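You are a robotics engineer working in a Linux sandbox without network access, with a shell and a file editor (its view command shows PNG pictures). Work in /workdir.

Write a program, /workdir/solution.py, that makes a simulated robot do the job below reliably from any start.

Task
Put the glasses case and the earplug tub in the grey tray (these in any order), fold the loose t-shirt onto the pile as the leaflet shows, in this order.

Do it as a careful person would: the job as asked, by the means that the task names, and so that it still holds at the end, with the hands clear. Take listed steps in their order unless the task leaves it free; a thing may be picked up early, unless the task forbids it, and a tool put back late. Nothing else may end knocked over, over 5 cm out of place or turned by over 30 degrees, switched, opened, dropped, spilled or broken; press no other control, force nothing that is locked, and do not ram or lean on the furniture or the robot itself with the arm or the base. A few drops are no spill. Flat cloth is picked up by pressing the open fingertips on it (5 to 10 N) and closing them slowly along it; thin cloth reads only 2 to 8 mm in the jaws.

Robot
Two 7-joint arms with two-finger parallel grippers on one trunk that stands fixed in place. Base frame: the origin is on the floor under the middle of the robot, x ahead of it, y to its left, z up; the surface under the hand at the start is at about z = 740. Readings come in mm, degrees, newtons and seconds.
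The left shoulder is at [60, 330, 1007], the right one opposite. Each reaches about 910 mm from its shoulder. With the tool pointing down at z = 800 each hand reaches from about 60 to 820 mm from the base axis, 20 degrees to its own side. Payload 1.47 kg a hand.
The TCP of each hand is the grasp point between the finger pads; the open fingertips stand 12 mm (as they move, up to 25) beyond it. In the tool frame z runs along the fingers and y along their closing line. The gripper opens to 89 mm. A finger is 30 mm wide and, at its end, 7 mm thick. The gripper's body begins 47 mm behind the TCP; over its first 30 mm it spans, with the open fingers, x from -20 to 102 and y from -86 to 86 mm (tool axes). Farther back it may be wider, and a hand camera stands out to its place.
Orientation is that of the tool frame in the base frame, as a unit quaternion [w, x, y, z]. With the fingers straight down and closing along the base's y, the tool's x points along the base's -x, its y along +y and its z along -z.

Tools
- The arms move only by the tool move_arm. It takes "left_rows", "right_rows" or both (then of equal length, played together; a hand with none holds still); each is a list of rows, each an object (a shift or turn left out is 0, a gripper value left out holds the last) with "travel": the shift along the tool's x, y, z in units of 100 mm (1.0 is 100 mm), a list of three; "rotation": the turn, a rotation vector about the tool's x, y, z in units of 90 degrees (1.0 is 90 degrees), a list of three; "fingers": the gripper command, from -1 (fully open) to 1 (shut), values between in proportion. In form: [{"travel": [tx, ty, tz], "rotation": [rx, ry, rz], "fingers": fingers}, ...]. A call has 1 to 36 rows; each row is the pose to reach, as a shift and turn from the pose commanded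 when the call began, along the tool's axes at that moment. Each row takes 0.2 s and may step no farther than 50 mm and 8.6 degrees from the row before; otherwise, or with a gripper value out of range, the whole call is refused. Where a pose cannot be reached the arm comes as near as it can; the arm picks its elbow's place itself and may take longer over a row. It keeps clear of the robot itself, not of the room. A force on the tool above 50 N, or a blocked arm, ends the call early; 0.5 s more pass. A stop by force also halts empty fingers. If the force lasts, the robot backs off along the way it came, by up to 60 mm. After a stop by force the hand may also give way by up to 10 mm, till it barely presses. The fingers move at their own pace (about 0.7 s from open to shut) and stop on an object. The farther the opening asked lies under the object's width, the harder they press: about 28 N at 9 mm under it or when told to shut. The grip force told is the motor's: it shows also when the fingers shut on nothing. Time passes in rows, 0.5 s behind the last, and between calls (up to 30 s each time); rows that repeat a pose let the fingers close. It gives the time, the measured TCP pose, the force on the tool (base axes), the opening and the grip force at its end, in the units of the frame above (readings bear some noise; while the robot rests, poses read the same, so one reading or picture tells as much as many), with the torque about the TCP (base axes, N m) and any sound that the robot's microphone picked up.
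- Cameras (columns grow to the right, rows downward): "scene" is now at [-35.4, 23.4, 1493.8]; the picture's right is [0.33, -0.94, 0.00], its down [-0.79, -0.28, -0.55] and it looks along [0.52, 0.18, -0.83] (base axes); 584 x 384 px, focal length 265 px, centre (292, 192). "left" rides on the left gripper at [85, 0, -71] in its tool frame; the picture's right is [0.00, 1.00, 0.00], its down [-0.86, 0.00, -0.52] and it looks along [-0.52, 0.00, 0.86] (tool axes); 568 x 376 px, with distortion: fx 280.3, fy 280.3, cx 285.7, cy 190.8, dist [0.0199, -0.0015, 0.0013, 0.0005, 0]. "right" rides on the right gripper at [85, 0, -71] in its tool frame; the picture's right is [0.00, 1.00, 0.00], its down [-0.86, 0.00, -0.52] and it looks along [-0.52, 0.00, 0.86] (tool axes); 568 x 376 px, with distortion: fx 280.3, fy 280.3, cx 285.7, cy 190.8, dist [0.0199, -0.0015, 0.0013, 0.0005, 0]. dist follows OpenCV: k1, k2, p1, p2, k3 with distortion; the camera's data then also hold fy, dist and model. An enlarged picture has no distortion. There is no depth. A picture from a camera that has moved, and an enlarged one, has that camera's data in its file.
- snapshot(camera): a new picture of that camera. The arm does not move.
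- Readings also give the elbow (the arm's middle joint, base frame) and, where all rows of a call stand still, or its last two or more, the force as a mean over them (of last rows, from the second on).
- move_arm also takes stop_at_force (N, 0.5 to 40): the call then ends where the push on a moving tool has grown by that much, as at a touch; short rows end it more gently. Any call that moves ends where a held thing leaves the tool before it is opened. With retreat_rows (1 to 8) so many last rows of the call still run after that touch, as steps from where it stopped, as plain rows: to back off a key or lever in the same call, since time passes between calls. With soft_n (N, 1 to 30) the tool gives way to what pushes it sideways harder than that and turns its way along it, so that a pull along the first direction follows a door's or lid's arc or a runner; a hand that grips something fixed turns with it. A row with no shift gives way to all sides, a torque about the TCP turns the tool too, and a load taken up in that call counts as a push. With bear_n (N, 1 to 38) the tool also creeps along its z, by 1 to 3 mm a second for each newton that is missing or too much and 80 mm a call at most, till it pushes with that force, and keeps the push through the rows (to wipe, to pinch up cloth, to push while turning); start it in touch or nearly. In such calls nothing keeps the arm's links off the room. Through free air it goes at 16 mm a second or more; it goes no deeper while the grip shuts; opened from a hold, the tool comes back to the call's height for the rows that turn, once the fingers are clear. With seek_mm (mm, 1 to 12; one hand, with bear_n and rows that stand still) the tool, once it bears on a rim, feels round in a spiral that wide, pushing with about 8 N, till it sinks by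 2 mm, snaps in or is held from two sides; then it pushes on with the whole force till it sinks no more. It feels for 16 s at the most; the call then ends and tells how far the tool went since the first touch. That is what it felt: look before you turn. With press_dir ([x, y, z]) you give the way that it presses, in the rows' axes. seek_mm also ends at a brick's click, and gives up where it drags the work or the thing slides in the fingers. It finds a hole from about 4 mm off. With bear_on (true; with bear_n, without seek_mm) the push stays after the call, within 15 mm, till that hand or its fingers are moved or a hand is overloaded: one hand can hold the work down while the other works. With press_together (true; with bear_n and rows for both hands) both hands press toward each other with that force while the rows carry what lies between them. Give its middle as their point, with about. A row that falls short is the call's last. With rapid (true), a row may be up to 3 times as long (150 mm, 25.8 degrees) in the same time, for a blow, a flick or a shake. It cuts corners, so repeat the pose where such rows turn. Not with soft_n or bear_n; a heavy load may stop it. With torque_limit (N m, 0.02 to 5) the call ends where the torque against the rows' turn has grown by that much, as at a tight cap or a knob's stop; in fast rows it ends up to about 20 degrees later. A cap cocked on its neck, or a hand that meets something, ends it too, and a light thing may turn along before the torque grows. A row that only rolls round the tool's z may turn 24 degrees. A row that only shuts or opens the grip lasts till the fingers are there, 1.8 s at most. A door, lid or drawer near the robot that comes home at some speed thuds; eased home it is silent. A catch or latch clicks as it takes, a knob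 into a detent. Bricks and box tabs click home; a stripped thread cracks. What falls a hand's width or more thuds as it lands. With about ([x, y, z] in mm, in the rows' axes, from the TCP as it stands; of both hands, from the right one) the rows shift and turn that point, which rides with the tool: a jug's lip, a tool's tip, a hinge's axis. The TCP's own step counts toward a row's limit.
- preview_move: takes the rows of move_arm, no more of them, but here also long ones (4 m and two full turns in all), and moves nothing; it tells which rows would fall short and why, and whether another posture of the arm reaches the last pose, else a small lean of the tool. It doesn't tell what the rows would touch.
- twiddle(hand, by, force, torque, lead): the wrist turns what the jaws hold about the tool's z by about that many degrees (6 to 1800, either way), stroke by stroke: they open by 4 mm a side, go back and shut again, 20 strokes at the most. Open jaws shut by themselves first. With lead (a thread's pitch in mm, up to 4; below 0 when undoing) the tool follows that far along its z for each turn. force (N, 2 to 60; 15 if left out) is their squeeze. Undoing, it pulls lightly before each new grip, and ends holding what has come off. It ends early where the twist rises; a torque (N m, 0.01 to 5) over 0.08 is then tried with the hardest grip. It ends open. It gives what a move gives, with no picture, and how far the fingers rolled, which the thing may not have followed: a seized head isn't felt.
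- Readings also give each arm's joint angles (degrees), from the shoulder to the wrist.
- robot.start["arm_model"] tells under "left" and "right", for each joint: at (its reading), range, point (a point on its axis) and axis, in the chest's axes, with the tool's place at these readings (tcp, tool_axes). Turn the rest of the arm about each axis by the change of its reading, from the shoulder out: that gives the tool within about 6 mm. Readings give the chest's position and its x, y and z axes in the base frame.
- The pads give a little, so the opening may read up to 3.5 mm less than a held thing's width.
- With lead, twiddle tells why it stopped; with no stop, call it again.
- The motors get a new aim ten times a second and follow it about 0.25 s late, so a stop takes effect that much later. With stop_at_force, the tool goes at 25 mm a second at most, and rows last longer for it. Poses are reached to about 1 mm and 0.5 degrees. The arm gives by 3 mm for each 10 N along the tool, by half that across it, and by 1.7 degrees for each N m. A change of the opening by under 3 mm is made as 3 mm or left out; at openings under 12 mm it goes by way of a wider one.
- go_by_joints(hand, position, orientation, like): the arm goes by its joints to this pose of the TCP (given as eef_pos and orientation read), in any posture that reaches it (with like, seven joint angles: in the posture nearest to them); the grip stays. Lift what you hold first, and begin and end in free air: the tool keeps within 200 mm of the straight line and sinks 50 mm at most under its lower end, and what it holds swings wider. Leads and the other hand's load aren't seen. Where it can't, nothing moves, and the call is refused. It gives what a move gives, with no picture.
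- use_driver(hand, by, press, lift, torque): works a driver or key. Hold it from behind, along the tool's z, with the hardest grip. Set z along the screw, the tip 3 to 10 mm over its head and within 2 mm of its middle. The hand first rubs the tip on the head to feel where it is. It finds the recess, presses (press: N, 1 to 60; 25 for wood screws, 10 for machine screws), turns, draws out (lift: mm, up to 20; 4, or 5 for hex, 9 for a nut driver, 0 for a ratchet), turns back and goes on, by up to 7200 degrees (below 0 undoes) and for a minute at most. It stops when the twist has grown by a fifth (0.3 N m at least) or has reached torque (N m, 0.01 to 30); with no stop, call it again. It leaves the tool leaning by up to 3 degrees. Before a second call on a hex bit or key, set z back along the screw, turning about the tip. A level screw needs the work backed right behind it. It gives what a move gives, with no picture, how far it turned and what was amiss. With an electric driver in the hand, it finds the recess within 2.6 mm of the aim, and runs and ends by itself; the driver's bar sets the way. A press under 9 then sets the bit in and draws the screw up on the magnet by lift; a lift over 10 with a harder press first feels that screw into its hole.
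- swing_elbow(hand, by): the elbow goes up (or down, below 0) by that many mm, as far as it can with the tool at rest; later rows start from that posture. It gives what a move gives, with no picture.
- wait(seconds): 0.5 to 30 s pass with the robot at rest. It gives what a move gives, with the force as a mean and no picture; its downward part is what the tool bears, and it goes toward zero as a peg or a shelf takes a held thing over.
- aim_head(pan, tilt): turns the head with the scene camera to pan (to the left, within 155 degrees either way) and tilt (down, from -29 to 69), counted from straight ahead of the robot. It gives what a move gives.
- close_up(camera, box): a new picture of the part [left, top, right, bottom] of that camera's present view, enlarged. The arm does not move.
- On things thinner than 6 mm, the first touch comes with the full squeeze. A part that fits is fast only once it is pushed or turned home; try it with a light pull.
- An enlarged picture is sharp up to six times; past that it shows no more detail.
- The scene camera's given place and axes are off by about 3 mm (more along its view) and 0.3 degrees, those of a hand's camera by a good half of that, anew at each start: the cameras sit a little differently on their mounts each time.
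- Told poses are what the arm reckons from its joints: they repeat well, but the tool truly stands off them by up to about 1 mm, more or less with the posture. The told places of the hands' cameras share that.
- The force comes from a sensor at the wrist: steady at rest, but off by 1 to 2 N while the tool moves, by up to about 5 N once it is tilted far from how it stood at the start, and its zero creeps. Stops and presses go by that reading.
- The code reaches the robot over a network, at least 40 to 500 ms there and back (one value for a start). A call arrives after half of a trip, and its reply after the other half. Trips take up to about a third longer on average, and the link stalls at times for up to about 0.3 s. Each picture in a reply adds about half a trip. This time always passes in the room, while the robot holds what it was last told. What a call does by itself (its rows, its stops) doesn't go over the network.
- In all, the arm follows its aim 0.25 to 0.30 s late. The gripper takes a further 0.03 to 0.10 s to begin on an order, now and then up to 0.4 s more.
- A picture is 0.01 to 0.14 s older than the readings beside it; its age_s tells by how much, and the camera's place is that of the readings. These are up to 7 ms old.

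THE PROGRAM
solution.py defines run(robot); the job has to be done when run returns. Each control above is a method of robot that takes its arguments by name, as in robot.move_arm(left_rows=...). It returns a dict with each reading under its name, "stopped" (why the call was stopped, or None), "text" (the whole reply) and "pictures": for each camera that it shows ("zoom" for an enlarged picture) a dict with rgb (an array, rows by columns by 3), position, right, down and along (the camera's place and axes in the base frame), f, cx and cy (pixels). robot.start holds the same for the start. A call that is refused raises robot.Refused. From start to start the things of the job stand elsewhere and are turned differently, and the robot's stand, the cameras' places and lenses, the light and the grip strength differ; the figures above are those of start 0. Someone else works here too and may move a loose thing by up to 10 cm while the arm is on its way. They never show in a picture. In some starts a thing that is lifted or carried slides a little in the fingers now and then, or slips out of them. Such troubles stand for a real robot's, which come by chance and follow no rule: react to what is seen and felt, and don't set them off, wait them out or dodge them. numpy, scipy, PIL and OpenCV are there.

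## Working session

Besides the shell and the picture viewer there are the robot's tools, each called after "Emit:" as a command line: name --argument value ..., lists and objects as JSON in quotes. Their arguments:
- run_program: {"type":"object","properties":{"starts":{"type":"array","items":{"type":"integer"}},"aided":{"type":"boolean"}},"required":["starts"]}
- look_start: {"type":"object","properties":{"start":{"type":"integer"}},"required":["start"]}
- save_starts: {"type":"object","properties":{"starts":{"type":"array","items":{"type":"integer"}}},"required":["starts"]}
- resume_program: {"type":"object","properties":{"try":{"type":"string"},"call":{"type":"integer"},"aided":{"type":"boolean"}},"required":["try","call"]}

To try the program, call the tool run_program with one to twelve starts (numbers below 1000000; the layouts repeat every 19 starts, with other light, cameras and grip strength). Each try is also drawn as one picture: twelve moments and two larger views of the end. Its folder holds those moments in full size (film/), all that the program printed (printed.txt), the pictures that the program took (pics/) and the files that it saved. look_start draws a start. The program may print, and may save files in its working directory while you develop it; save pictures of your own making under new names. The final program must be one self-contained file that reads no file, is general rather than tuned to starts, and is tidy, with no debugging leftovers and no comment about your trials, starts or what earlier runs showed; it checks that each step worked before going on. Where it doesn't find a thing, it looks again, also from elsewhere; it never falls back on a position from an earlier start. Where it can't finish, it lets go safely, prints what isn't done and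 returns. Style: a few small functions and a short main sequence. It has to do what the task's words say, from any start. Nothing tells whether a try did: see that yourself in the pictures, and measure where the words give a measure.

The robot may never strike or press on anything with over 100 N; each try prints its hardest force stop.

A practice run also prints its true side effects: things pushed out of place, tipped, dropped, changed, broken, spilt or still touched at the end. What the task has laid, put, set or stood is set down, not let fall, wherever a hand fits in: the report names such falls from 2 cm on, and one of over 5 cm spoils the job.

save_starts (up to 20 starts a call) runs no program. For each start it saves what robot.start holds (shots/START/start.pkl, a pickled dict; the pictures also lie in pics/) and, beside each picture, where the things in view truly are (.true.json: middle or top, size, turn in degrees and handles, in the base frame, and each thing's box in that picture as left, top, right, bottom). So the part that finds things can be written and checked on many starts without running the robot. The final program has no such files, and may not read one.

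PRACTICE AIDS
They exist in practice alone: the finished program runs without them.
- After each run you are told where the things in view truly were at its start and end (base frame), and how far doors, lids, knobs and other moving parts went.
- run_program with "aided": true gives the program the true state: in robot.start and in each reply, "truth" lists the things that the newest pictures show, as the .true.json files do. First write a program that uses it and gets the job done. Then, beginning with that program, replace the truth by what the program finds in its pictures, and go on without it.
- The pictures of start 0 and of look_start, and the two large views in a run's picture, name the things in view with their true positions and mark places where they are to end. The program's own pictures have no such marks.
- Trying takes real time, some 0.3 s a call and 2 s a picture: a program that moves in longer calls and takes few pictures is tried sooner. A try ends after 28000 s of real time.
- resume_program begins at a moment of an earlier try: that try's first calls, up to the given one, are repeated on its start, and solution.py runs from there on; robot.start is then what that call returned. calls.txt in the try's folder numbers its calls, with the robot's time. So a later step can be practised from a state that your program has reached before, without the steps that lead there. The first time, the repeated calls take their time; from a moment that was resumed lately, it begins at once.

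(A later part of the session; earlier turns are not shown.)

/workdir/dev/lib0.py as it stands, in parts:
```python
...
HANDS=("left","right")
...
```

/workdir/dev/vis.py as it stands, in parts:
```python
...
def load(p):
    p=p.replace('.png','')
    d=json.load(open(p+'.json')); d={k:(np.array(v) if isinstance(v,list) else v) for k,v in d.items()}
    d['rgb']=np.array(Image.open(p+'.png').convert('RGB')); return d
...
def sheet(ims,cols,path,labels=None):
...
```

Emit:
run_program --starts '[0,2,5,6,10,13,14,17,1,3,4,8]' --aided true

```text
start 0: the program ran to its end; ended at 20 s after 11 calls; force stops 0; side effects: none; picture: runs/024_start0/film.png
truly, at the start (base frame, mm): glasses case middle [378.0, -100.0, 799.0], turned -78.0 degrees; grey tray inside top [718.0, -80.0, 744.0], turned -90.0 degrees; earplug tub middle [488.0, -80.0, 796.0], turned -90.0 degrees; orange work t-shirt middle [486.0, 316.0, 761.0], its own corners (two of the hem, then the upper outer ends) [[383.0, 340.0, 761.0], [433.0, 302.0, 759.0], [383.0, 331.0, 741.0], [348.0, 510.0, 741.0]], the middle of its top edge [558.0, 447.0, 741.0], 25% lying open; folded work t-shirt middle [452.0, -114.0, 769.0], turned -89.0 degrees; folded work t-shirt middle [469.0, -109.0, 749.0], turned -91.0 degrees
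truly, at the end (base frame, mm): glasses case middle [378.0, -100.0, 799.0], turned -78.0 degrees; grey tray inside top [718.0, -80.0, 744.0], turned -90.0 degrees; earplug tub middle [488.0, -80.0, 796.0], turned -90.0 degrees; orange work t-shirt middle [486.0, 316.0, 761.0], its own corners (two of the hem, then the upper outer ends) [[383.0, 340.0, 761.0], [433.0, 302.0, 759.0], [383.0, 331.0, 741.0], [348.0, 510.0, 741.0]], the middle of its top edge [558.0, 447.0, 741.0], 25% lying open; folded work t-shirt middle [452.0, -114.0, 769.0], turned -89.0 degrees; folded work t-shirt middle [469.0, -109.0, 749.0], turned -91.0 degrees; grey tray middle [718.0, -80.0, 755.0], turned -90.0 degrees; t-shirt leaflet middle [899.0, -150.0, 873.0], turned -90.0 degrees
  jgo right [ 12.  -5.   0. 105.   0.  80.   2.] [10.9, -15.7, 0.5, 119.5, 0.3, 76.2, 1.3] 3.6
  jgo left [-10.  -6.   0. 106.   0.  80.  -0.] [-10.1, -16.1, 0.0, 119.9, -0.1, 76.3, 0.1] 7.3
   J [-28.9, -10.6, -27.1, 108.6, -4.8, 80.8, -15.0] [-6.1, -40.4, -15.8, 119.2, -10.3, 99.8, -0.2]

start 2: the program ran to its end; ended at 21 s after 11 calls; force stops 0; side effects: none; picture: runs/024_start2/film.png
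truly, at the start (base frame, mm): glasses case middle [478.0, -200.0, 799.0], turned -78.0 degrees; grey tray inside top [818.0, -180.0, 744.0], turned -90.0 degrees; earplug tub middle [588.0, -180.0, 796.0], turned -90.0 degrees; orange work t-shirt middle [664.0, 274.0, 761.0], its own corners (two of the hem, then the upper outer ends) [[560.0, 276.0, 761.0], [615.0, 249.0, 759.0], [561.0, 267.0, 741.0], [489.0, 434.0, 741.0]], the middle of its top edge [707.0, 418.0, 741.0], 25% lying open; folded work t-shirt middle [552.0, -214.0, 769.0], turned -89.0 degrees; folded work t-shirt middle [569.0, -209.0, 749.0], turned -91.0 degrees
truly, at the end (base frame, mm): glasses case middle [478.0, -200.0, 799.0], turned -78.0 degrees; grey tray inside top [818.0, -180.0, 744.0], turned -90.0 degrees; earplug tub middle [588.0, -180.0, 796.0], turned -90.0 degrees; orange work t-shirt middle [664.0, 274.0, 761.0], its own corners (two of the hem, then the upper outer ends) [[560.0, 276.0, 761.0], [615.0, 249.0, 759.0], [561.0, 267.0, 741.0], [489.0, 434.0, 741.0]], the middle of its top edge [707.0, 418.0, 741.0], 25% lying open; folded work t-shirt middle [552.0, -214.0, 769.0], turned -89.0 degrees; folded work t-shirt middle [569.0, -209.0, 749.0], turned -91.0 degrees; grey tray middle [818.0, -180.0, 755.0], turned -90.0 degrees; t-shirt leaflet middle [999.0, -250.0, 873.0], turned -90.0 degrees
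  jgo right [ 12.  -5.   0. 105.   0.  80.   2.] [11.0, -15.7, 0.5, 119.4, 0.2, 76.4, 1.6] 3.7
  jgo left [-10.  -6.   0. 106.   0.  80.  -0.] [-9.7, -16.0, -0.5, 119.8, -0.1, 76.4, 0.0] 7.6
   J [-28.6, -10.6, -27.8, 108.4, -4.6, 80.9, -15.4] [-6.2, -40.6, -16.0, 119.4, -10.5, 99.5, -0.3]

start 5: the program ran to its end; ended at 21 s after 11 calls; force stops 0; side effects: none; picture: runs/024_start5/film.png
truly, at the start (base frame, mm): glasses case middle [377.0, -197.0, 799.0], turned -77.0 degrees; grey tray inside top [718.0, -180.0, 744.0], turned -90.0 degrees; earplug tub middle [487.0, -176.0, 796.0], turned -89.0 degrees; orange work t-shirt middle [536.0, 233.0, 761.0], its own corners (two of the hem, then the upper outer ends) [[438.0, 270.0, 761.0], [481.0, 226.0, 759.0], [437.0, 262.0, 741.0], [426.0, 444.0, 741.0]], the middle of its top edge [625.0, 354.0, 741.0], 25% lying open; folded work t-shirt middle [451.0, -210.0, 769.0], turned -88.0 degrees; folded work t-shirt middle [468.0, -204.0, 749.0], turned -91.0 degrees; grey tray middle [718.0, -180.0, 755.0], turned -90.0 degrees
truly, at the end (base frame, mm): glasses case middle [377.0, -197.0, 799.0], turned -77.0 degrees; grey tray inside top [718.0, -180.0, 744.0], turned -90.0 degrees; earplug tub middle [487.0, -176.0, 796.0], turned -89.0 degrees; orange work t-shirt middle [536.0, 233.0, 761.0], its own corners (two of the hem, then the upper outer ends) [[438.0, 270.0, 761.0], [481.0, 226.0, 759.0], [437.0, 262.0, 741.0], [426.0, 444.0, 741.0]], the middle of its top edge [625.0, 354.0, 741.0], 25% lying open; folded work t-shirt middle [451.0, -210.0, 769.0], turned -88.0 degrees; folded work t-shirt middle [468.0, -204.0, 749.0], turned -91.0 degrees; grey tray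 middle [718.0, -180.0, 755.0], turned -90.0 degrees; t-shirt leaflet middle [895.0, -297.0, 873.0], turned -89.0 degrees
  jgo right [ 12.  -5.   0. 105.   0.  80.   2.] [11.1, -15.9, 0.3, 119.8, 0.3, 76.0, 1.3] 3.7
  jgo left [-10.  -6.   0. 106.   0.  80.  -0.] [-9.4, -15.9, -0.8, 119.7, -0.1, 76.4, -0.3] 7.4
   J [-28.3, -11.5, -27.7, 109.1, -5.4, 80.8, -14.6] [-5.9, -39.9, -15.6, 118.8, -10.6, 100.0, 0.3]

start 6: the program ran to its end; ended at 17 s after 11 calls; force stops 0; side effects: none; picture: runs/024_start6/film.png
truly, at the start (base frame, mm): glasses case middle [427.0, -228.0, 799.0], turned -77.0 degrees; grey tray inside top [768.0, -230.0, 744.0], turned -90.0 degrees; earplug tub middle [537.0, -207.0, 796.0], turned -89.0 degrees; orange work t-shirt middle [487.0, 246.0, 761.0], its own corners (two of the hem, then the upper outer ends) [[387.0, 279.0, 761.0], [432.0, 237.0, 759.0], [386.0, 271.0, 741.0], [367.0, 452.0, 741.0]], the middle of its top edge [571.0, 370.0, 741.0], 25% lying open; folded work t-shirt middle [501.0, -241.0, 769.0], turned -88.0 degrees; folded work t-shirt middle [518.0, -235.0, 749.0], turned -91.0 degrees
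truly, at the end (base frame, mm): glasses case middle [427.0, -228.0, 799.0], turned -77.0 degrees; grey tray inside top [768.0, -230.0, 744.0], turned -90.0 degrees; earplug tub middle [537.0, -207.0, 796.0], turned -89.0 degrees; orange work t-shirt middle [487.0, 246.0, 761.0], its own corners (two of the hem, then the upper outer ends) [[387.0, 279.0, 761.0], [432.0, 237.0, 759.0], [386.0, 271.0, 741.0], [367.0, 452.0, 741.0]], the middle of its top edge [571.0, 370.0, 741.0], 25% lying open; folded work t-shirt middle [501.0, -241.0, 769.0], turned -88.0 degrees; folded work t-shirt middle [518.0, -235.0, 749.0], turned -91.0 degrees; grey tray middle [768.0, -230.0, 755.0], turned -90.0 degrees; t-shirt leaflet middle [949.0, -300.0, 873.0], turned -90.0 degrees
  jgo right [ 12.  -5.   0. 105.   0.  80.   2.] [11.6, -15.7, 0.0, 119.5, 0.0, 76.3, 1.7] 3.5
  jgo left [-10.  -6.   0. 106.   0.  80.  -0.] [-9.3, -16.1, -0.8, 119.8, -0.2, 76.3, 0.1] 7.3
   J [-28.2, -10.8, -28.0, 108.5, -4.9, 80.9, -15.0] [-5.6, -40.3, -16.3, 119.1, -10.6, 99.8, 0.2]

start 10: the program ran to its end; ended at 17 s after 11 calls; force stops 0; side effects: none; picture: runs/024_start10/film.png
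truly, at the start (base frame, mm): glasses case middle [428.0, -250.0, 799.0], turned -78.0 degrees; grey tray inside top [768.0, -230.0, 744.0], turned -90.0 degrees; earplug tub middle [538.0, -230.0, 796.0], turned -90.0 degrees; orange work t-shirt middle [532.0, 211.0, 761.0], its own corners (two of the hem, then the upper outer ends) [[427.0, 216.0, 761.0], [482.0, 188.0, 759.0], [428.0, 208.0, 741.0], [362.0, 377.0, 741.0]], the middle of its top edge [580.0, 353.0, 741.0], 25% lying open; folded work t-shirt middle [502.0, -264.0, 769.0], turned -89.0 degrees; folded work t-shirt middle [519.0, -259.0, 749.0], turned -91.0 degrees
truly, at the end (base frame, mm): glasses case middle [428.0, -250.0, 799.0], turned -78.0 degrees; grey tray inside top [768.0, -230.0, 744.0], turned -90.0 degrees; earplug tub middle [538.0, -230.0, 796.0], turned -90.0 degrees; orange work t-shirt middle [532.0, 211.0, 761.0], its own corners (two of the hem, then the upper outer ends) [[427.0, 216.0, 761.0], [482.0, 188.0, 759.0], [428.0, 208.0, 741.0], [362.0, 377.0, 741.0]], the middle of its top edge [580.0, 353.0, 741.0], 25% lying open; folded work t-shirt middle [502.0, -264.0, 769.0], turned -89.0 degrees; folded work t-shirt middle [519.0, -259.0, 749.0], turned -91.0 degrees; grey tray middle [768.0, -230.0, 755.0], turned -90.0 degrees; t-shirt leaflet middle [951.0, -341.0, 873.0], turned -89.0 degrees
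  jgo right [ 12.  -5.   0. 105.   0.  80.   2.] [13.0, -15.6, -1.1, 119.4, -0.5, 76.3, 2.0] 3.6
  jgo left [-10.  -6.   0. 106.   0.  80.  -0.] [-9.3, -16.3, -0.8, 120.2, -0.3, 75.9, 0.1] 7.5
   J [-28.2, -10.4, -27.9, 108.0, -5.0, 81.5, -15.0] [-4.5, -40.7, -17.3, 119.3, -10.8, 99.8, 0.5]

start 13: the program ran to its end; ended at 21 s after 11 calls; force stops 0; side effects: none; picture: runs/024_start13/film.png
truly, at the start (base frame, mm): glasses case middle [428.0, -100.0, 799.0], turned -78.0 degrees; grey tray inside top [768.0, -80.0, 744.0], turned -90.0 degrees; earplug tub middle [538.0, -80.0, 796.0], turned -90.0 degrees; orange work t-shirt middle [578.0, 365.0, 761.0], its own corners (two of the hem, then the upper outer ends) [[476.0, 391.0, 761.0], [524.0, 352.0, 759.0], [476.0, 382.0, 741.0], [443.0, 562.0, 741.0]], the middle of its top edge [652.0, 495.0, 741.0], 25% lying open; folded work t-shirt middle [502.0, -114.0, 769.0], turned -89.0 degrees; folded work t-shirt middle [519.0, -109.0, 749.0], turned -91.0 degrees; grey tray middle [768.0, -80.0, 755.0], turned -90.0 degrees
truly, at the end (base frame, mm): glasses case middle [428.0, -100.0, 799.0], turned -78.0 degrees; grey tray inside top [768.0, -80.0, 744.0], turned -90.0 degrees; earplug tub middle [538.0, -80.0, 796.0], turned -90.0 degrees; orange work t-shirt middle [578.0, 365.0, 761.0], its own corners (two of the hem, then the upper outer ends) [[476.0, 391.0, 761.0], [524.0, 352.0, 759.0], [476.0, 382.0, 741.0], [443.0, 562.0, 741.0]], the middle of its top edge [652.0, 495.0, 741.0], 25% lying open; folded work t-shirt middle [502.0, -114.0, 769.0], turned -89.0 degrees; folded work t-shirt middle [519.0, -109.0, 749.0], turned -91.0 degrees; grey tray middle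 [768.0, -80.0, 755.0], turned -90.0 degrees; t-shirt leaflet middle [950.0, -124.0, 873.0], turned -89.0 degrees
  jgo right [ 12.  -5.   0. 105.   0.  80.   2.] [13.6, -15.9, -1.8, 119.7, -0.3, 76.0, 1.7] 3.8
  jgo left [-10.  -6.   0. 106.   0.  80.  -0.] [-9.5, -16.1, -0.6, 119.9, -0.2, 76.2, 0.2] 7.5
   J [-28.3, -10.5, -27.9, 108.3, -4.7, 81.2, -15.3] [-6.1, -40.2, -15.6, 118.8, -10.5, 100.3, 0.3]

start 14: the program ran to its end; ended at 17 s after 11 calls; force stops 0; side effects: none; picture: runs/024_start14/film.png
truly, at the start (base frame, mm): glasses case middle [328.0, -150.0, 799.0], turned -78.0 degrees; grey tray inside top [668.0, -130.0, 744.0], turned -90.0 degrees; earplug tub middle [438.0, -130.0, 796.0], turned -90.0 degrees; orange work t-shirt middle [465.0, 343.0, 761.0], its own corners (two of the hem, then the upper outer ends) [[360.0, 343.0, 761.0], [417.0, 317.0, 759.0], [362.0, 335.0, 741.0], [288.0, 501.0, 741.0]], the middle of its top edge [507.0, 487.0, 741.0], 25% lying open; folded work t-shirt middle [402.0, -164.0, 769.0], turned -89.0 degrees; folded work t-shirt middle [419.0, -159.0, 749.0], turned -91.0 degrees; grey tray middle [668.0, -130.0, 755.0], turned -90.0 degrees
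truly, at the end (base frame, mm): glasses case middle [328.0, -150.0, 799.0], turned -78.0 degrees; grey tray inside top [668.0, -130.0, 744.0], turned -90.0 degrees; earplug tub middle [438.0, -130.0, 796.0], turned -90.0 degrees; orange work t-shirt middle [465.0, 343.0, 761.0], its own corners (two of the hem, then the upper outer ends) [[360.0, 343.0, 761.0], [417.0, 317.0, 759.0], [362.0, 335.0, 741.0], [288.0, 501.0, 741.0]], the middle of its top edge [507.0, 487.0, 741.0], 25% lying open; folded work t-shirt middle [402.0, -164.0, 769.0], turned -89.0 degrees; folded work t-shirt middle [419.0, -159.0, 749.0], turned -91.0 degrees; grey tray middle [668.0, -130.0, 755.0], turned -90.0 degrees; t-shirt leaflet middle [848.0, -198.0, 873.0], turned -91.0 degrees
  jgo right [ 12.  -5.   0. 105.   0.  80.   2.] [12.2, -15.6, -0.5, 119.5, -0.1, 76.2, 1.9] 3.6
  jgo left [-10.  -6.   0. 106.   0.  80.  -0.] [-9.9, -16.0, -0.3, 119.8, 0.0, 76.4, 0.0] 7.3
   J [-28.8, -10.5, -27.5, 108.5, -4.6, 80.9, -15.5] [-5.0, -40.1, -16.9, 118.9, -10.7, 100.0, -0.1]

start 17: the program ran to its end; ended at 19 s after 11 calls; force stops 0; side effects: none; picture: runs/024_start17/film.png
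truly, at the start (base frame, mm): glasses case middle [327.0, -91.0, 799.0], turned -78.0 degrees; grey tray inside top [668.0, -80.0, 744.0], turned -90.0 degrees; earplug tub middle [437.0, -71.0, 796.0], turned -90.0 degrees; orange work t-shirt middle [417.0, 388.0, 761.0], its own corners (two of the hem, then the upper outer ends) [[324.0, 437.0, 761.0], [362.0, 388.0, 759.0], [322.0, 428.0, 741.0], [333.0, 610.0, 741.0]], the middle of its top edge [520.0, 496.0, 741.0], 25% lying open; folded work t-shirt middle [400.0, -105.0, 769.0], turned -89.0 degrees; folded work t-shirt middle [418.0, -99.0, 749.0], turned -91.0 degrees; grey tray middle [668.0, -80.0, 755.0], turned -90.0 degrees
truly, at the end (base frame, mm): glasses case middle [327.0, -91.0, 799.0], turned -78.0 degrees; grey tray inside top [668.0, -80.0, 744.0], turned -90.0 degrees; earplug tub middle [437.0, -71.0, 796.0], turned -90.0 degrees; orange work t-shirt middle [417.0, 388.0, 761.0], its own corners (two of the hem, then the upper outer ends) [[324.0, 437.0, 761.0], [362.0, 388.0, 759.0], [322.0, 428.0, 741.0], [333.0, 610.0, 741.0]], the middle of its top edge [520.0, 496.0, 741.0], 25% lying open; folded work t-shirt middle [400.0, -105.0, 769.0], turned -89.0 degrees; folded work t-shirt middle [418.0, -99.0, 749.0], turned -91.0 degrees; grey tray middle [668.0, -80.0, 755.0], turned -90.0 degrees; t-shirt leaflet middle [848.0, -122.0, 873.0], turned -89.0 degrees
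  jgo right [ 12.  -5.   0. 105.   0.  80.   2.] [14.2, -15.7, -2.2, 119.5, -0.7, 76.2, 2.2] 3.6
  jgo left [-10.  -6.   0. 106.   0.  80.  -0.] [-9.7, -16.1, -0.4, 119.8, -0.1, 76.3, 0.0] 7.0
   J [-28.6, -10.9, -27.4, 108.6, -5.1, 81.2, -14.7] [-5.7, -40.3, -16.2, 119.1, -10.6, 99.8, -0.1]

start 1: the program ran to its end; ended at 17 s after 11 calls; force stops 0; side effects: none; picture: runs/024_start1/film.png
truly, at the start (base frame, mm): glasses case middle [328.0, -250.0, 799.0], turned -78.0 degrees; grey tray inside top [668.0, -230.0, 744.0], turned -90.0 degrees; earplug tub middle [438.0, -230.0, 796.0], turned -90.0 degrees; orange work t-shirt middle [458.0, 262.0, 761.0], its own corners (two of the hem, then the upper outer ends) [[353.0, 258.0, 761.0], [410.0, 234.0, 759.0], [355.0, 250.0, 741.0], [274.0, 413.0, 741.0]], the middle of its top edge [493.0, 407.0, 741.0], 25% lying open; folded work t-shirt middle [402.0, -264.0, 769.0], turned -89.0 degrees; folded work t-shirt middle [419.0, -259.0, 749.0], turned -91.0 degrees; grey tray middle [668.0, -230.0, 755.0], turned -90.0 degrees
truly, at the end (base frame, mm): glasses case middle [328.0, -250.0, 799.0], turned -78.0 degrees; grey tray inside top [668.0, -230.0, 744.0], turned -90.0 degrees; earplug tub middle [438.0, -230.0, 796.0], turned -90.0 degrees; orange work t-shirt middle [458.0, 262.0, 761.0], its own corners (two of the hem, then the upper outer ends) [[353.0, 258.0, 761.0], [410.0, 234.0, 759.0], [355.0, 250.0, 741.0], [274.0, 413.0, 741.0]], the middle of its top edge [493.0, 407.0, 741.0], 25% lying open; folded work t-shirt middle [402.0, -264.0, 769.0], turned -89.0 degrees; folded work t-shirt middle [419.0, -259.0, 749.0], turned -91.0 degrees; grey tray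 middle [668.0, -230.0, 755.0], turned -90.0 degrees; t-shirt leaflet middle [847.0, -266.0, 873.0], turned -90.0 degrees
  jgo right [ 12.  -5.   0. 105.   0.  80.   2.] [11.3, -15.6, 0.3, 119.4, 0.0, 76.3, 1.7] 3.6
  jgo left [-10.  -6.   0. 106.   0.  80.  -0.] [-9.8, -16.1, -0.5, 119.9, 0.0, 76.2, -0.1] 7.4
   J [-28.7, -10.6, -27.6, 108.2, -4.9, 81.3, -15.4] [-5.9, -40.4, -16.4, 119.2, -10.4, 99.8, -0.4]

start 3: the program ran to its end; ended at 16 s after 11 calls; force stops 0; side effects: none; picture: runs/024_start3/film.png
truly, at the start (base frame, mm): glasses case middle [378.0, -250.0, 799.0], turned -78.0 degrees; grey tray inside top [718.0, -230.0, 744.0], turned -90.0 degrees; earplug tub middle [488.0, -230.0, 796.0], turned -90.0 degrees; orange work t-shirt middle [500.0, 237.0, 761.0], its own corners (two of the hem, then the upper outer ends) [[409.0, 288.0, 761.0], [445.0, 238.0, 759.0], [406.0, 280.0, 741.0], [422.0, 461.0, 741.0]], the middle of its top edge [606.0, 343.0, 741.0], 25% lying open; folded work t-shirt middle [452.0, -264.0, 769.0], turned -89.0 degrees; folded work t-shirt middle [469.0, -259.0, 749.0], turned -91.0 degrees; grey tray middle [718.0, -230.0, 755.0], turned -90.0 degrees
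truly, at the end (base frame, mm): glasses case middle [378.0, -250.0, 799.0], turned -78.0 degrees; grey tray inside top [718.0, -230.0, 744.0], turned -90.0 degrees; earplug tub middle [488.0, -230.0, 796.0], turned -90.0 degrees; orange work t-shirt middle [500.0, 237.0, 761.0], its own corners (two of the hem, then the upper outer ends) [[409.0, 288.0, 761.0], [445.0, 238.0, 759.0], [406.0, 280.0, 741.0], [422.0, 461.0, 741.0]], the middle of its top edge [606.0, 343.0, 741.0], 25% lying open; folded work t-shirt middle [452.0, -264.0, 769.0], turned -89.0 degrees; folded work t-shirt middle [469.0, -259.0, 749.0], turned -91.0 degrees; grey tray middle [718.0, -230.0, 755.0], turned -90.0 degrees; t-shirt leaflet middle [899.0, -300.0, 873.0], turned -90.0 degrees
  jgo right [ 12.  -5.   0. 105.   0.  80.   2.] [11.8, -15.6, -0.1, 119.4, -0.1, 76.3, 1.8] 3.5
  jgo left [-10.  -6.   0. 106.   0.  80.  -0.] [-7.8, -16.3, -2.3, 120.1, -0.4, 76.0, 0.1] 7.3
   J [-29.3, -10.5, -26.9, 107.9, -4.9, 81.8, -15.0] [-5.5, -40.9, -16.4, 119.6, -10.6, 99.6, 0.4]

start 4: the program ran to its end; ended at 18 s after 11 calls; force stops 0; side effects: none; picture: runs/024_start4/film.png
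truly, at the start (base frame, mm): glasses case middle [328.0, -200.0, 799.0], turned -78.0 degrees; grey tray inside top [668.0, -180.0, 744.0], turned -90.0 degrees; earplug tub middle [438.0, -180.0, 796.0], turned -90.0 degrees; orange work t-shirt middle [438.0, 301.0, 761.0], its own corners (two of the hem, then the upper outer ends) [[339.0, 336.0, 761.0], [383.0, 293.0, 759.0], [338.0, 327.0, 741.0], [321.0, 508.0, 741.0]], the middle of its top edge [524.0, 424.0, 741.0], 25% lying open; folded work t-shirt middle [402.0, -214.0, 769.0], turned -89.0 degrees; folded work t-shirt middle [419.0, -209.0, 749.0], turned -91.0 degrees
truly, at the end (base frame, mm): glasses case middle [328.0, -200.0, 799.0], turned -78.0 degrees; grey tray inside top [668.0, -180.0, 744.0], turned -90.0 degrees; earplug tub middle [438.0, -180.0, 796.0], turned -90.0 degrees; orange work t-shirt middle [438.0, 301.0, 761.0], its own corners (two of the hem, then the upper outer ends) [[339.0, 336.0, 761.0], [383.0, 293.0, 759.0], [338.0, 327.0, 741.0], [321.0, 508.0, 741.0]], the middle of its top edge [524.0, 424.0, 741.0], 25% lying open; folded work t-shirt middle [402.0, -214.0, 769.0], turned -89.0 degrees; folded work t-shirt middle [419.0, -209.0, 749.0], turned -91.0 degrees; grey tray middle [668.0, -180.0, 755.0], turned -90.0 degrees; t-shirt leaflet middle [839.0, -235.0, 873.0], turned -90.0 degrees
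  jgo right [ 12.  -5.   0. 105.   0.  80.   2.] [11.5, -15.6, 0.1, 119.3, 0.0, 76.5, 1.5] 3.5
  jgo left [-10.  -6.   0. 106.   0.  80.  -0.] [-10.0, -16.1, -0.1, 119.7, 0.0, 76.4, 0.2] 7.3
   J [-28.8, -10.3, -27.2, 108.1, -4.6, 81.0, -15.3] [-5.7, -40.7, -16.2, 119.7, -10.6, 99.6, 0.2]

start 8: the program ran to its end; ended at 17 s after 11 calls; force stops 0; side effects: none; picture: runs/024_start8/film.png
truly, at the start (base frame, mm): glasses case middle [328.0, -248.0, 799.0], turned -78.0 degrees; grey tray inside top [668.0, -230.0, 744.0], turned -90.0 degrees; earplug tub middle [438.0, -228.0, 796.0], turned -90.0 degrees; orange work t-shirt middle [462.0, 264.0, 761.0], its own corners (two of the hem, then the upper outer ends) [[357.0, 268.0, 761.0], [412.0, 240.0, 759.0], [358.0, 260.0, 741.0], [290.0, 428.0, 741.0]], the middle of its top edge [508.0, 406.0, 741.0], 25% lying open; folded work t-shirt middle [401.0, -262.0, 769.0], turned -89.0 degrees; folded work t-shirt middle [419.0, -257.0, 749.0], turned -91.0 degrees; grey tray middle [668.0, -230.0, 755.0], turned -90.0 degrees
truly, at the end (base frame, mm): glasses case middle [328.0, -248.0, 799.0], turned -78.0 degrees; grey tray inside top [668.0, -230.0, 744.0], turned -90.0 degrees; earplug tub middle [438.0, -228.0, 796.0], turned -90.0 degrees; orange work t-shirt middle [462.0, 264.0, 761.0], its own corners (two of the hem, then the upper outer ends) [[357.0, 268.0, 761.0], [412.0, 240.0, 759.0], [358.0, 260.0, 741.0], [290.0, 428.0, 741.0]], the middle of its top edge [508.0, 406.0, 741.0], 25% lying open; folded work t-shirt middle [401.0, -262.0, 769.0], turned -89.0 degrees; folded work t-shirt middle [419.0, -257.0, 749.0], turned -91.0 degrees; grey tray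 middle [668.0, -230.0, 755.0], turned -90.0 degrees; t-shirt leaflet middle [846.0, -285.0, 873.0], turned -91.0 degrees
  jgo right [ 12.  -5.   0. 105.   0.  80.   2.] [11.7, -15.8, -0.3, 119.7, 0.2, 76.0, 1.5] 3.5
  jgo left [-10.  -6.   0. 106.   0.  80.  -0.] [-12.5, -16.1, 1.9, 119.8, 0.7, 76.3, -0.9] 7.2
   J [-31.3, -10.8, -25.1, 108.7, -4.7, 80.9, -15.2] [-5.4, -40.1, -16.0, 118.9, -10.8, 100.0, 0.5]
```

```bash
cd /workdir; ls runs/024_start0; python3 - <<'E'
import sys,glob,pickle; sys.path.insert(0,'dev')
from vis import *
ims=[];lab=[]
for s in (0,2,6,10,13,14,17,1,3):
    v=pickle.load(open(f'runs/024_start{s}/views.pkl','rb')); ims.append(v['scene']['rgb']); lab.append(s)
sheet(ims,3,'/tmp/a.png',lab)
ims=[];lab=[]
for s in (0,2,17):
    v=pickle.load(open(f'runs/024_start{s}/views.pkl','rb')); ims+=[v[k]['rgb'] for k in ('pile','heap','glasses case')]
sheet(ims,3,'/tmp/b.png')
print({k:(type(x),x if k!='rgb' else x.shape) for k,x in v['glasses case'].items()})
E
```

```text
calls.txt
film
film.png
pics
printed.txt
solution.py
views.pkl
{'position': (<class 'numpy.ndarray'>, array([ 317.6,    3. , 1000.9])), 'right': (<class 'numpy.ndarray'>, array([1.e+00, 2.e-04, 2.e-03])), 'down': (<class 'numpy.ndarray'>, array([-0.0009, -0.8585,  0.5128])), 'along': (<class 'numpy.ndarray'>, array([ 0.0018, -0.5128, -0.8585])), 'f': (<class 'float'>, 280.3), 'cx': (<class 'float'>, 285.7), 'cy': (<class 'float'>, 190.8), 'fy': (<class 'float'>, 280.3), 'dist': (<class 'numpy.ndarray'>, array([ 0.0199, -0.0015,  0.0013,  0.0005,  0.    ])), 'model': (<class 'str'>, 'radial'), 'age_s': (<class 'float'>, 0.087), 'rgb': (<class 'numpy.ndarray'>, (376, 568, 3))}
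```

View /tmp/a.png

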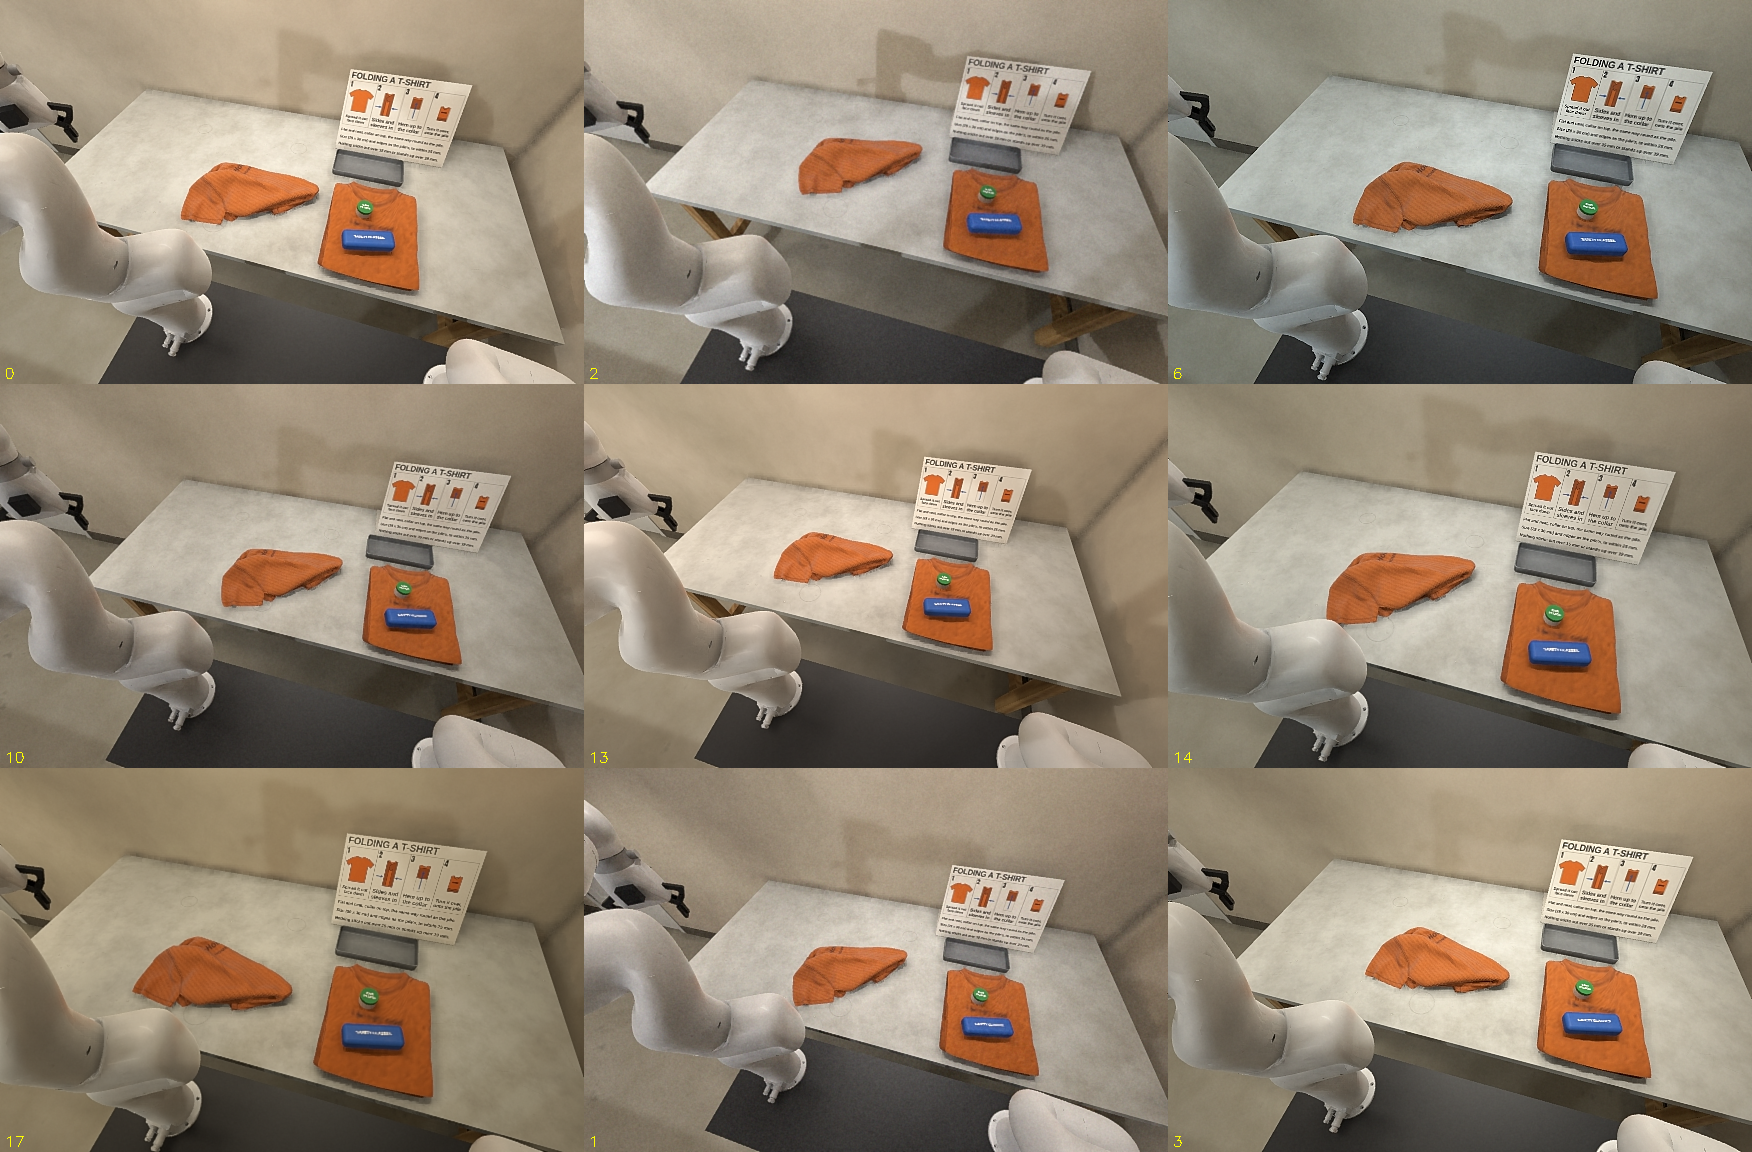

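View /tmp/b.png

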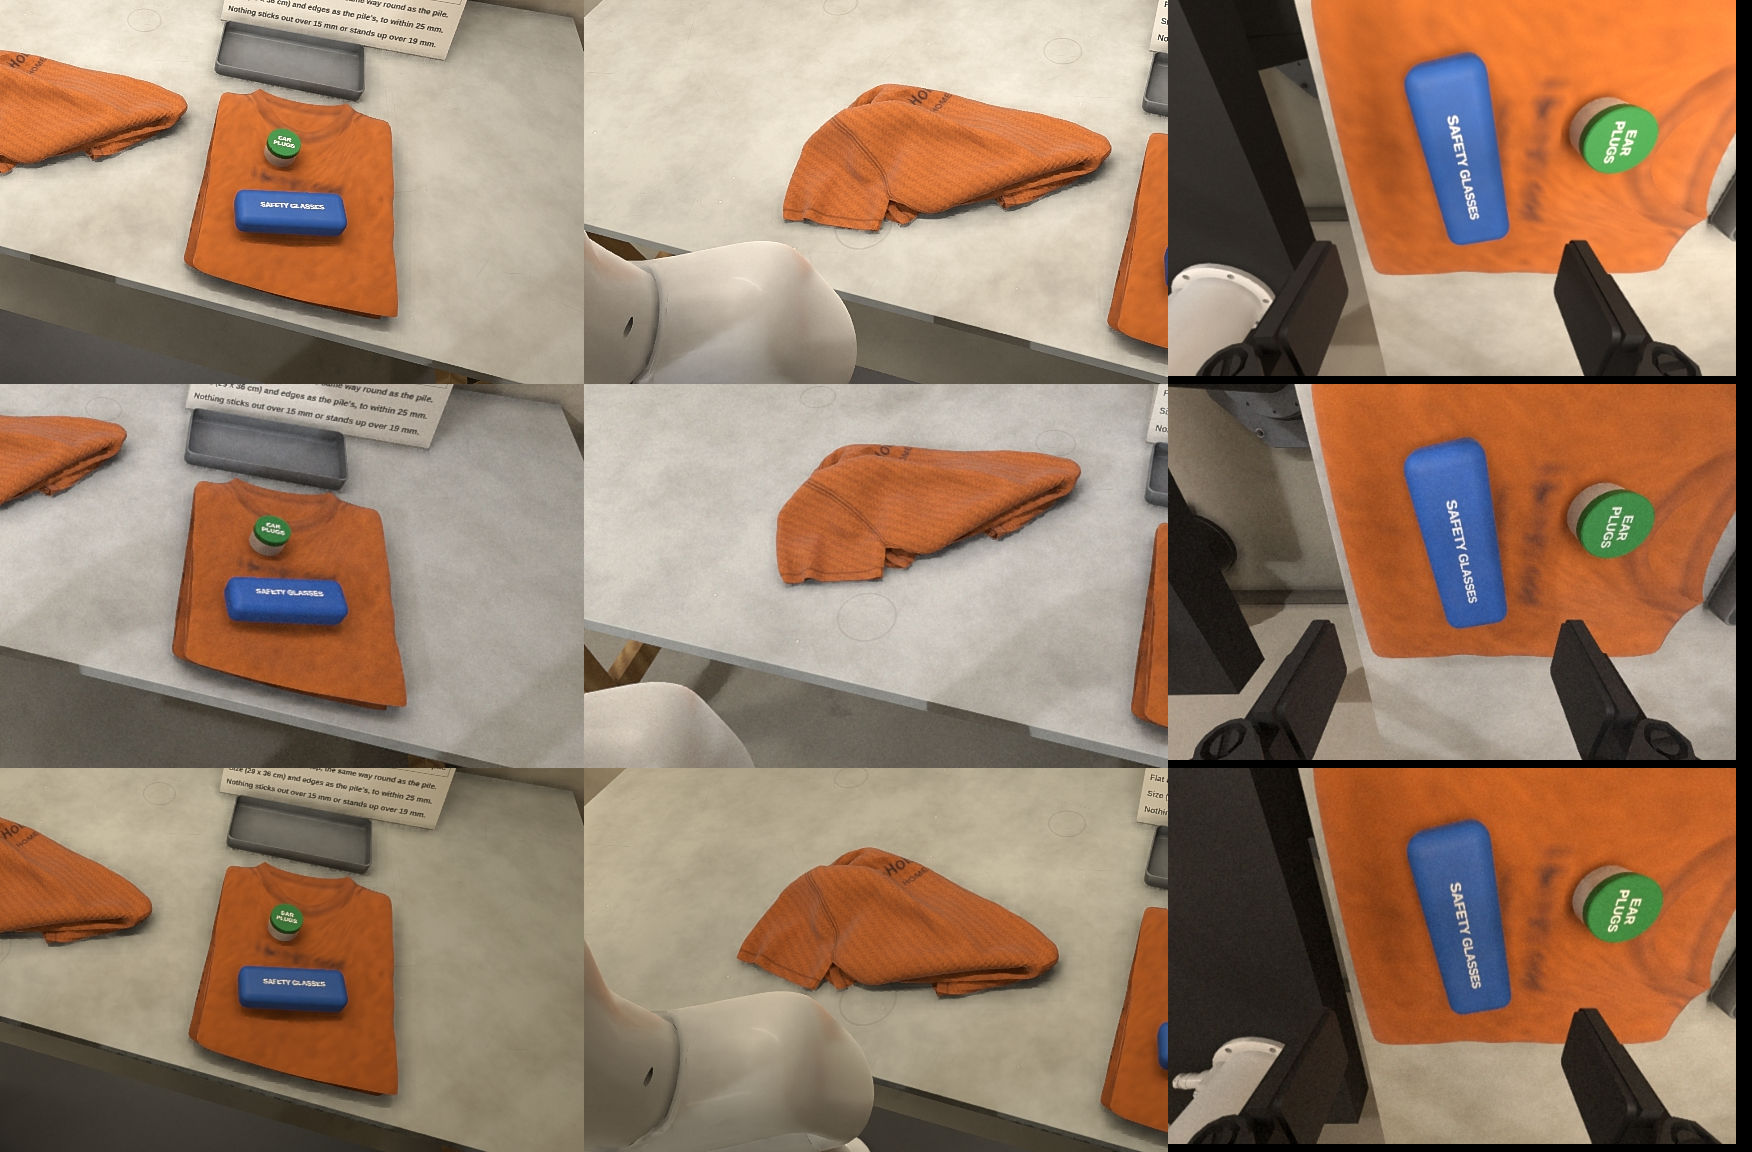

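```bash
cd /workdir; mkdir -p dev/src; cat > dev/src/a_head.py <<'E'
"""Puts the earplug tub and the glasses case in the tray, then folds the loose t-shirt onto the pile.

Lengths are in mm and angles in degrees, in the base frame. The shirt is folded on the free part of the
table, left of the pile, with its collar to the left.
"""
from collections import namedtuple

import cv2
import numpy as np
from scipy.ndimage import binary_fill_holes, map_coordinates
from scipy.optimize import least_squares
from scipy.spatial.transform import Rotation

LEFT, RIGHT = HANDS = ("left", "right")
TABLE_Z, PILE_Z = 740.0, 779.0
PILE_LENGTH, PILE_WIDTH = 372.0, 286.0
TRAY_LENGTH, TRAY_WIDTH, TRAY_RIM_Z, TRAY_FLOOR_Z = 260.0, 120.0, 770.0, 744.0

# One half of the flat shirt's outline, as (distance from the collar, distance from the middle line).
NECK, SHOULDER, SLEEVE, CUFF, ARMPIT, HEM = np.array(
    [[0, 77], [59, 210], [188, 358], [299, 289], [284, 240], [682, 236]], float)


class Setback(Exception):
    """A step did not work out; the message says what was seen or felt."""


def unit(angle):
    return np.array([np.cos(np.radians(angle)), np.sin(np.radians(angle))])


def bearing(vector):
    return np.degrees(np.arctan2(vector[1], vector[0]))


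def nearest_turn(angle, to, period=360):
    return to + (angle - to + period / 2) % period - period / 2


class Frame(namedtuple("Frame", "origin angle")):
    """A place and a direction on the table; its points are given as (along, to the left)."""

    def axes(self):
        return np.array([unit(self.angle), unit(self.angle + 90)])

    def at(self, points):
        return self.origin + np.asarray(points, float) @ self.axes()

    def local(self, points):
        return (np.asarray(points, float) - self.origin) @ self.axes().T

E
cat > dev/src/b_vision.py <<'E'

# ---------------------------------------------------------------- seeing

CELL = 2.0
GRID = np.stack(np.meshgrid(np.arange(60, 1160, CELL), np.arange(-700, 1200, CELL), indexing="ij"), -1)


def project(picture, points):
    """Pixel positions of points in the base frame."""
    rays = points - picture["position"]
    depth = np.maximum(rays @ picture["along"], 1.0)
    x = np.clip(rays @ picture["right"] / depth, -2, 2)
    y = np.clip(rays @ picture["down"] / depth, -2, 2)
    k1, k2, p1, p2, k3 = picture.get("dist", np.zeros(5))
    r2 = x * x + y * y
    radial = 1 + r2 * (k1 + r2 * (k2 + r2 * k3))
    x, y = x * radial + 2 * p1 * x * y + p2 * (r2 + 2 * x * x), y * radial + p1 * (r2 + 2 * y * y) + 2 * p2 * x * y
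    return np.stack([picture["cx"] + picture["f"] * x, picture["cy"] + picture.get("fy", picture["f"]) * y], -1)


def from_above(picture, z):
    """The picture's colours on the table grid, as if all lay at height z; black where it doesn't see."""
    pixels = project(picture, np.dstack([GRID, np.full(GRID.shape[:2], z)])).astype(np.float32) - 0.5
    smooth = cv2.GaussianBlur(picture["rgb"].astype(np.float32), (0, 0), 0.7)
    return np.moveaxis(cv2.remap(smooth, pixels, None, cv2.INTER_LINEAR), -1, 0)


def is_orange(r, g, b):
    return (r > 40) & (g < 0.72 * r) & (b < 0.56 * r)


def is_blue(r, g, b):
    return (b > 35) & (r < 0.62 * b) & (g < 0.9 * b)


def is_green(r, g, b):
    return (g > 35) & (r < 0.78 * g) & (b < 0.82 * g)


def is_dark_grey(r, g, b):
    bright, dim = np.maximum.reduce([r, g, b]), np.minimum.reduce([r, g, b])
    grey = (bright > 0) & (dim > 0.65 * bright)
    return grey & (g < 0.68 * np.median(g[grey])) if grey.any() else grey


def within(frame, along, across):
    """Mask of a rectangle in a frame, given by its two ranges."""
    a, b = np.moveaxis(frame.local(GRID), -1, 0)
    return (a > along[0]) & (a < along[1]) & (b > across[0]) & (b < across[1])


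def near(point, radius):
    return np.linalg.norm(GRID - point, axis=-1) < radius


def morph(mask, operation, size):
    kernel = cv2.getStructuringElement(cv2.MORPH_ELLIPSE, (int(size / CELL) | 1,) * 2)
    return cv2.morphologyEx(mask.astype(np.uint8), operation, kernel) > 0


def largest(mask):
    """The largest patch of a mask, with its holes filled."""
    count, labels, stats, _ = cv2.connectedComponentsWithStats(mask.astype(np.uint8))
    if count < 2:
        return mask
    return binary_fill_holes(labels == 1 + np.argmax(stats[1:, cv2.CC_STAT_AREA]))


def area(mask):
    return mask.sum() * CELL ** 2


def footprint(picture, colour, low, high):
    """Where an upright thing of that colour stands that reaches from height low to height high."""
    return colour(*from_above(picture, low)) & colour(*from_above(picture, high))


def bounding_box(mask):
    """Frame in the middle of a mask's smallest rectangle, along its long side; and its length and width."""
    middle, (length, width), angle = cv2.minAreaRect(GRID[mask].astype(np.float32))
    if length < width:
        length, width, angle = width, length, angle + 90
    return Frame(np.array(middle), angle), length + CELL, width + CELL


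def corner(mask, direction):
    """The mask's outermost corner in a direction, as a frame that points into the mask."""
    points = GRID[mask]
    if len(points) < 100:
        raise Setback("no cloth where a corner should be")
    height = points @ unit(direction)
    tip = points[height > height.max() - 1.5].mean(0)
    return Frame(tip, bearing(points[np.linalg.norm(points - tip, axis=1) < 50].mean(0) - tip))


def trace(*corners):
    """Points about 12 mm apart along a chain of corners."""
    return np.vstack([np.linspace(p, q, int(np.linalg.norm(np.subtract(q, p)) / 12) + 1, endpoint=False)
                      for p, q in zip(corners, corners[1:])])


def fit_outline(mask, outline, guesses):
    """The frame in which an outline lies best on the mask's edge, and the share of it within 12 mm of that."""
    inside = mask.astype(np.uint8)
    depth = cv2.distanceTransform(inside, cv2.DIST_L2, 5) - cv2.distanceTransform(1 - inside, cv2.DIST_L2, 5)
    depth = CELL * (depth - 0.5 * np.sign(depth))

    def gaps(p):
        cells = (Frame(p[:2], p[2]).at(outline) - GRID[0, 0]) / CELL
        return map_coordinates(depth, cells.T, order=1, mode="nearest", output=float)

    def refine(guess):
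        p = np.array([*guess.origin, guess.angle])
        for scale in (30, 5):
            result = least_squares(gaps, p, loss="cauchy", f_scale=scale, x_scale=[1, 1, 0.2], max_nfev=40)
            p = result.x
        return result

    best = min(map(refine, guesses), key=lambda result: result.cost)
    return Frame(best.x[:2], best.x[2]), np.mean(np.abs(best.fun) < 12)


def find_pile(picture):
    """Frame in the middle of the pile, pointing to its collar."""
    solid = morph(footprint(picture, is_orange, TABLE_Z + 10, PILE_Z - 3), cv2.MORPH_OPEN, 6)
    solid = binary_fill_holes(morph(solid, cv2.MORPH_CLOSE, 14)).astype(np.float32)
    cover = [cv2.blur(solid, (int((PILE_WIDTH + rim) / CELL), int((PILE_LENGTH + rim) / CELL))) for rim in (-20, 40)]
    middle = GRID[np.unravel_index(np.argmax(cover[0] - 0.7 * cover[1]), solid.shape)]
    x, y = PILE_LENGTH / 2, PILE_WIDTH / 2
    outline = trace((x - 45, y), (-x, y), (-x, -y), (x - 45, -y))
    pile, match = fit_outline(solid > 0, outline, [Frame(middle, angle) for angle in (-12, 0, 12)])
    return pile if match > 0.6 else None


def find_table_edge(picture, pile):
    """The x of the table's near edge: the step from dark to light beside the pile."""
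    beside = np.abs(np.abs(GRID[0, :, 1] - pile.origin[1]) - 230) < 60
    step = np.gradient(np.median(from_above(picture, TABLE_Z)[1][:, beside], axis=1))
    xs = GRID[:, 0, 0]
    return xs[np.argmax(step * (xs > 140) * (xs < pile.origin[0] - 100))]


def find_tray(picture, edge):
    """Frame in the middle of the tray, along it and pointing left."""
    def filled(r, g, b):
        return is_dark_grey(r, g, b) | is_green(r, g, b) | is_blue(r, g, b)

    on_table = (GRID[..., 0] > edge + 20) & (GRID[..., 0] < edge + 660)
    solid = morph(footprint(picture, filled, TABLE_Z + 4, TRAY_RIM_Z) & on_table, cv2.MORPH_CLOSE, 12)
    count, labels = cv2.connectedComponents(morph(binary_fill_holes(solid), cv2.MORPH_OPEN, 50).astype(np.uint8))
    for label in range(1, count):
        tray, length, width = bounding_box(labels == label)
        if abs(length - TRAY_LENGTH) < 25 and abs(width - TRAY_WIDTH) < 22:
            return Frame(tray.origin, nearest_turn(tray.angle, 90, 180))
    return None


Thing = namedtuple("Thing", "name colour low high length width place")
TUB = Thing("earplug tub", is_green, 26, 34, 50, 50, 84)
CASE = Thing("glasses case", is_blue, 10, 33, 148, 53, -36)


def find_thing(picture, thing, floor):
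    """Frame in the middle of a thing that stands at height floor; its colour shows from low to high above that."""
    solid = largest(morph(footprint(picture, thing.colour, floor + thing.low, floor + thing.high), cv2.MORPH_CLOSE, 14))
    if area(solid) < 0.35 * thing.length * thing.width:
        return None
    return bounding_box(solid)[0]

E
cat > dev/t_vis.py <<'E'
import sys,glob,pickle,time; sys.path.insert(0,'/workdir/dev')
exec(open('/workdir/dev/src/a_head.py').read()+open('/workdir/dev/src/b_vision.py').read())
np.set_printoptions(precision=1,suppress=True)
for p in sorted(glob.glob('/workdir/runs/024_*/views.pkl')):
    v=pickle.load(open(p,'rb')); t=v['truth']; t=t['things'] if isinstance(t,dict) else t
    d={}
    for x in t: d.setdefault(x['name'],x)
    t0=time.time(); out=p.split('/')[-2][9:]
    for k in ('scene','pile'):
        pile=find_pile(v[k]); e=find_table_edge(v[k],pile); tray=find_tray(v[k],e); tp=d['folded work t-shirt']
        out+=f" |{k} pile {pile.origin-tp['centre'][:2]} {pile.angle-tp['yaw']-90:.1f} e {e:.0f} tray "+(f"{tray.origin-d['grey tray inside']['top'][:2]} {tray.angle:.0f}" if tray else "NONE")
    for k in ('pile','hand'):
      for th in (CASE,TUB):
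        f=find_thing(v[th.name if k=='hand' else k],th,PILE_Z); out+=f" {th.name[0]}{f.origin-d[th.name]['centre'][:2]}"+(f"{nearest_turn(f.angle-d[th.name]['yaw'],0,180):.0f}" if th is CASE else "")
    print(out,round(time.time()-t0,1))
E
python3 dev/t_vis.py
```

```text
Traceback (most recent call last):
  File "/workdir/dev/t_vis.py", line 10, in <module>
    pile=find_pile(v[k]); e=find_table_edge(v[k],pile); tray=find_tray(v[k],e); tp=d['folded work t-shirt']
                                                                                   ~^^^^^^^^^^^^^^^^^^^^^^^
KeyError: 'folded work t-shirt'
```

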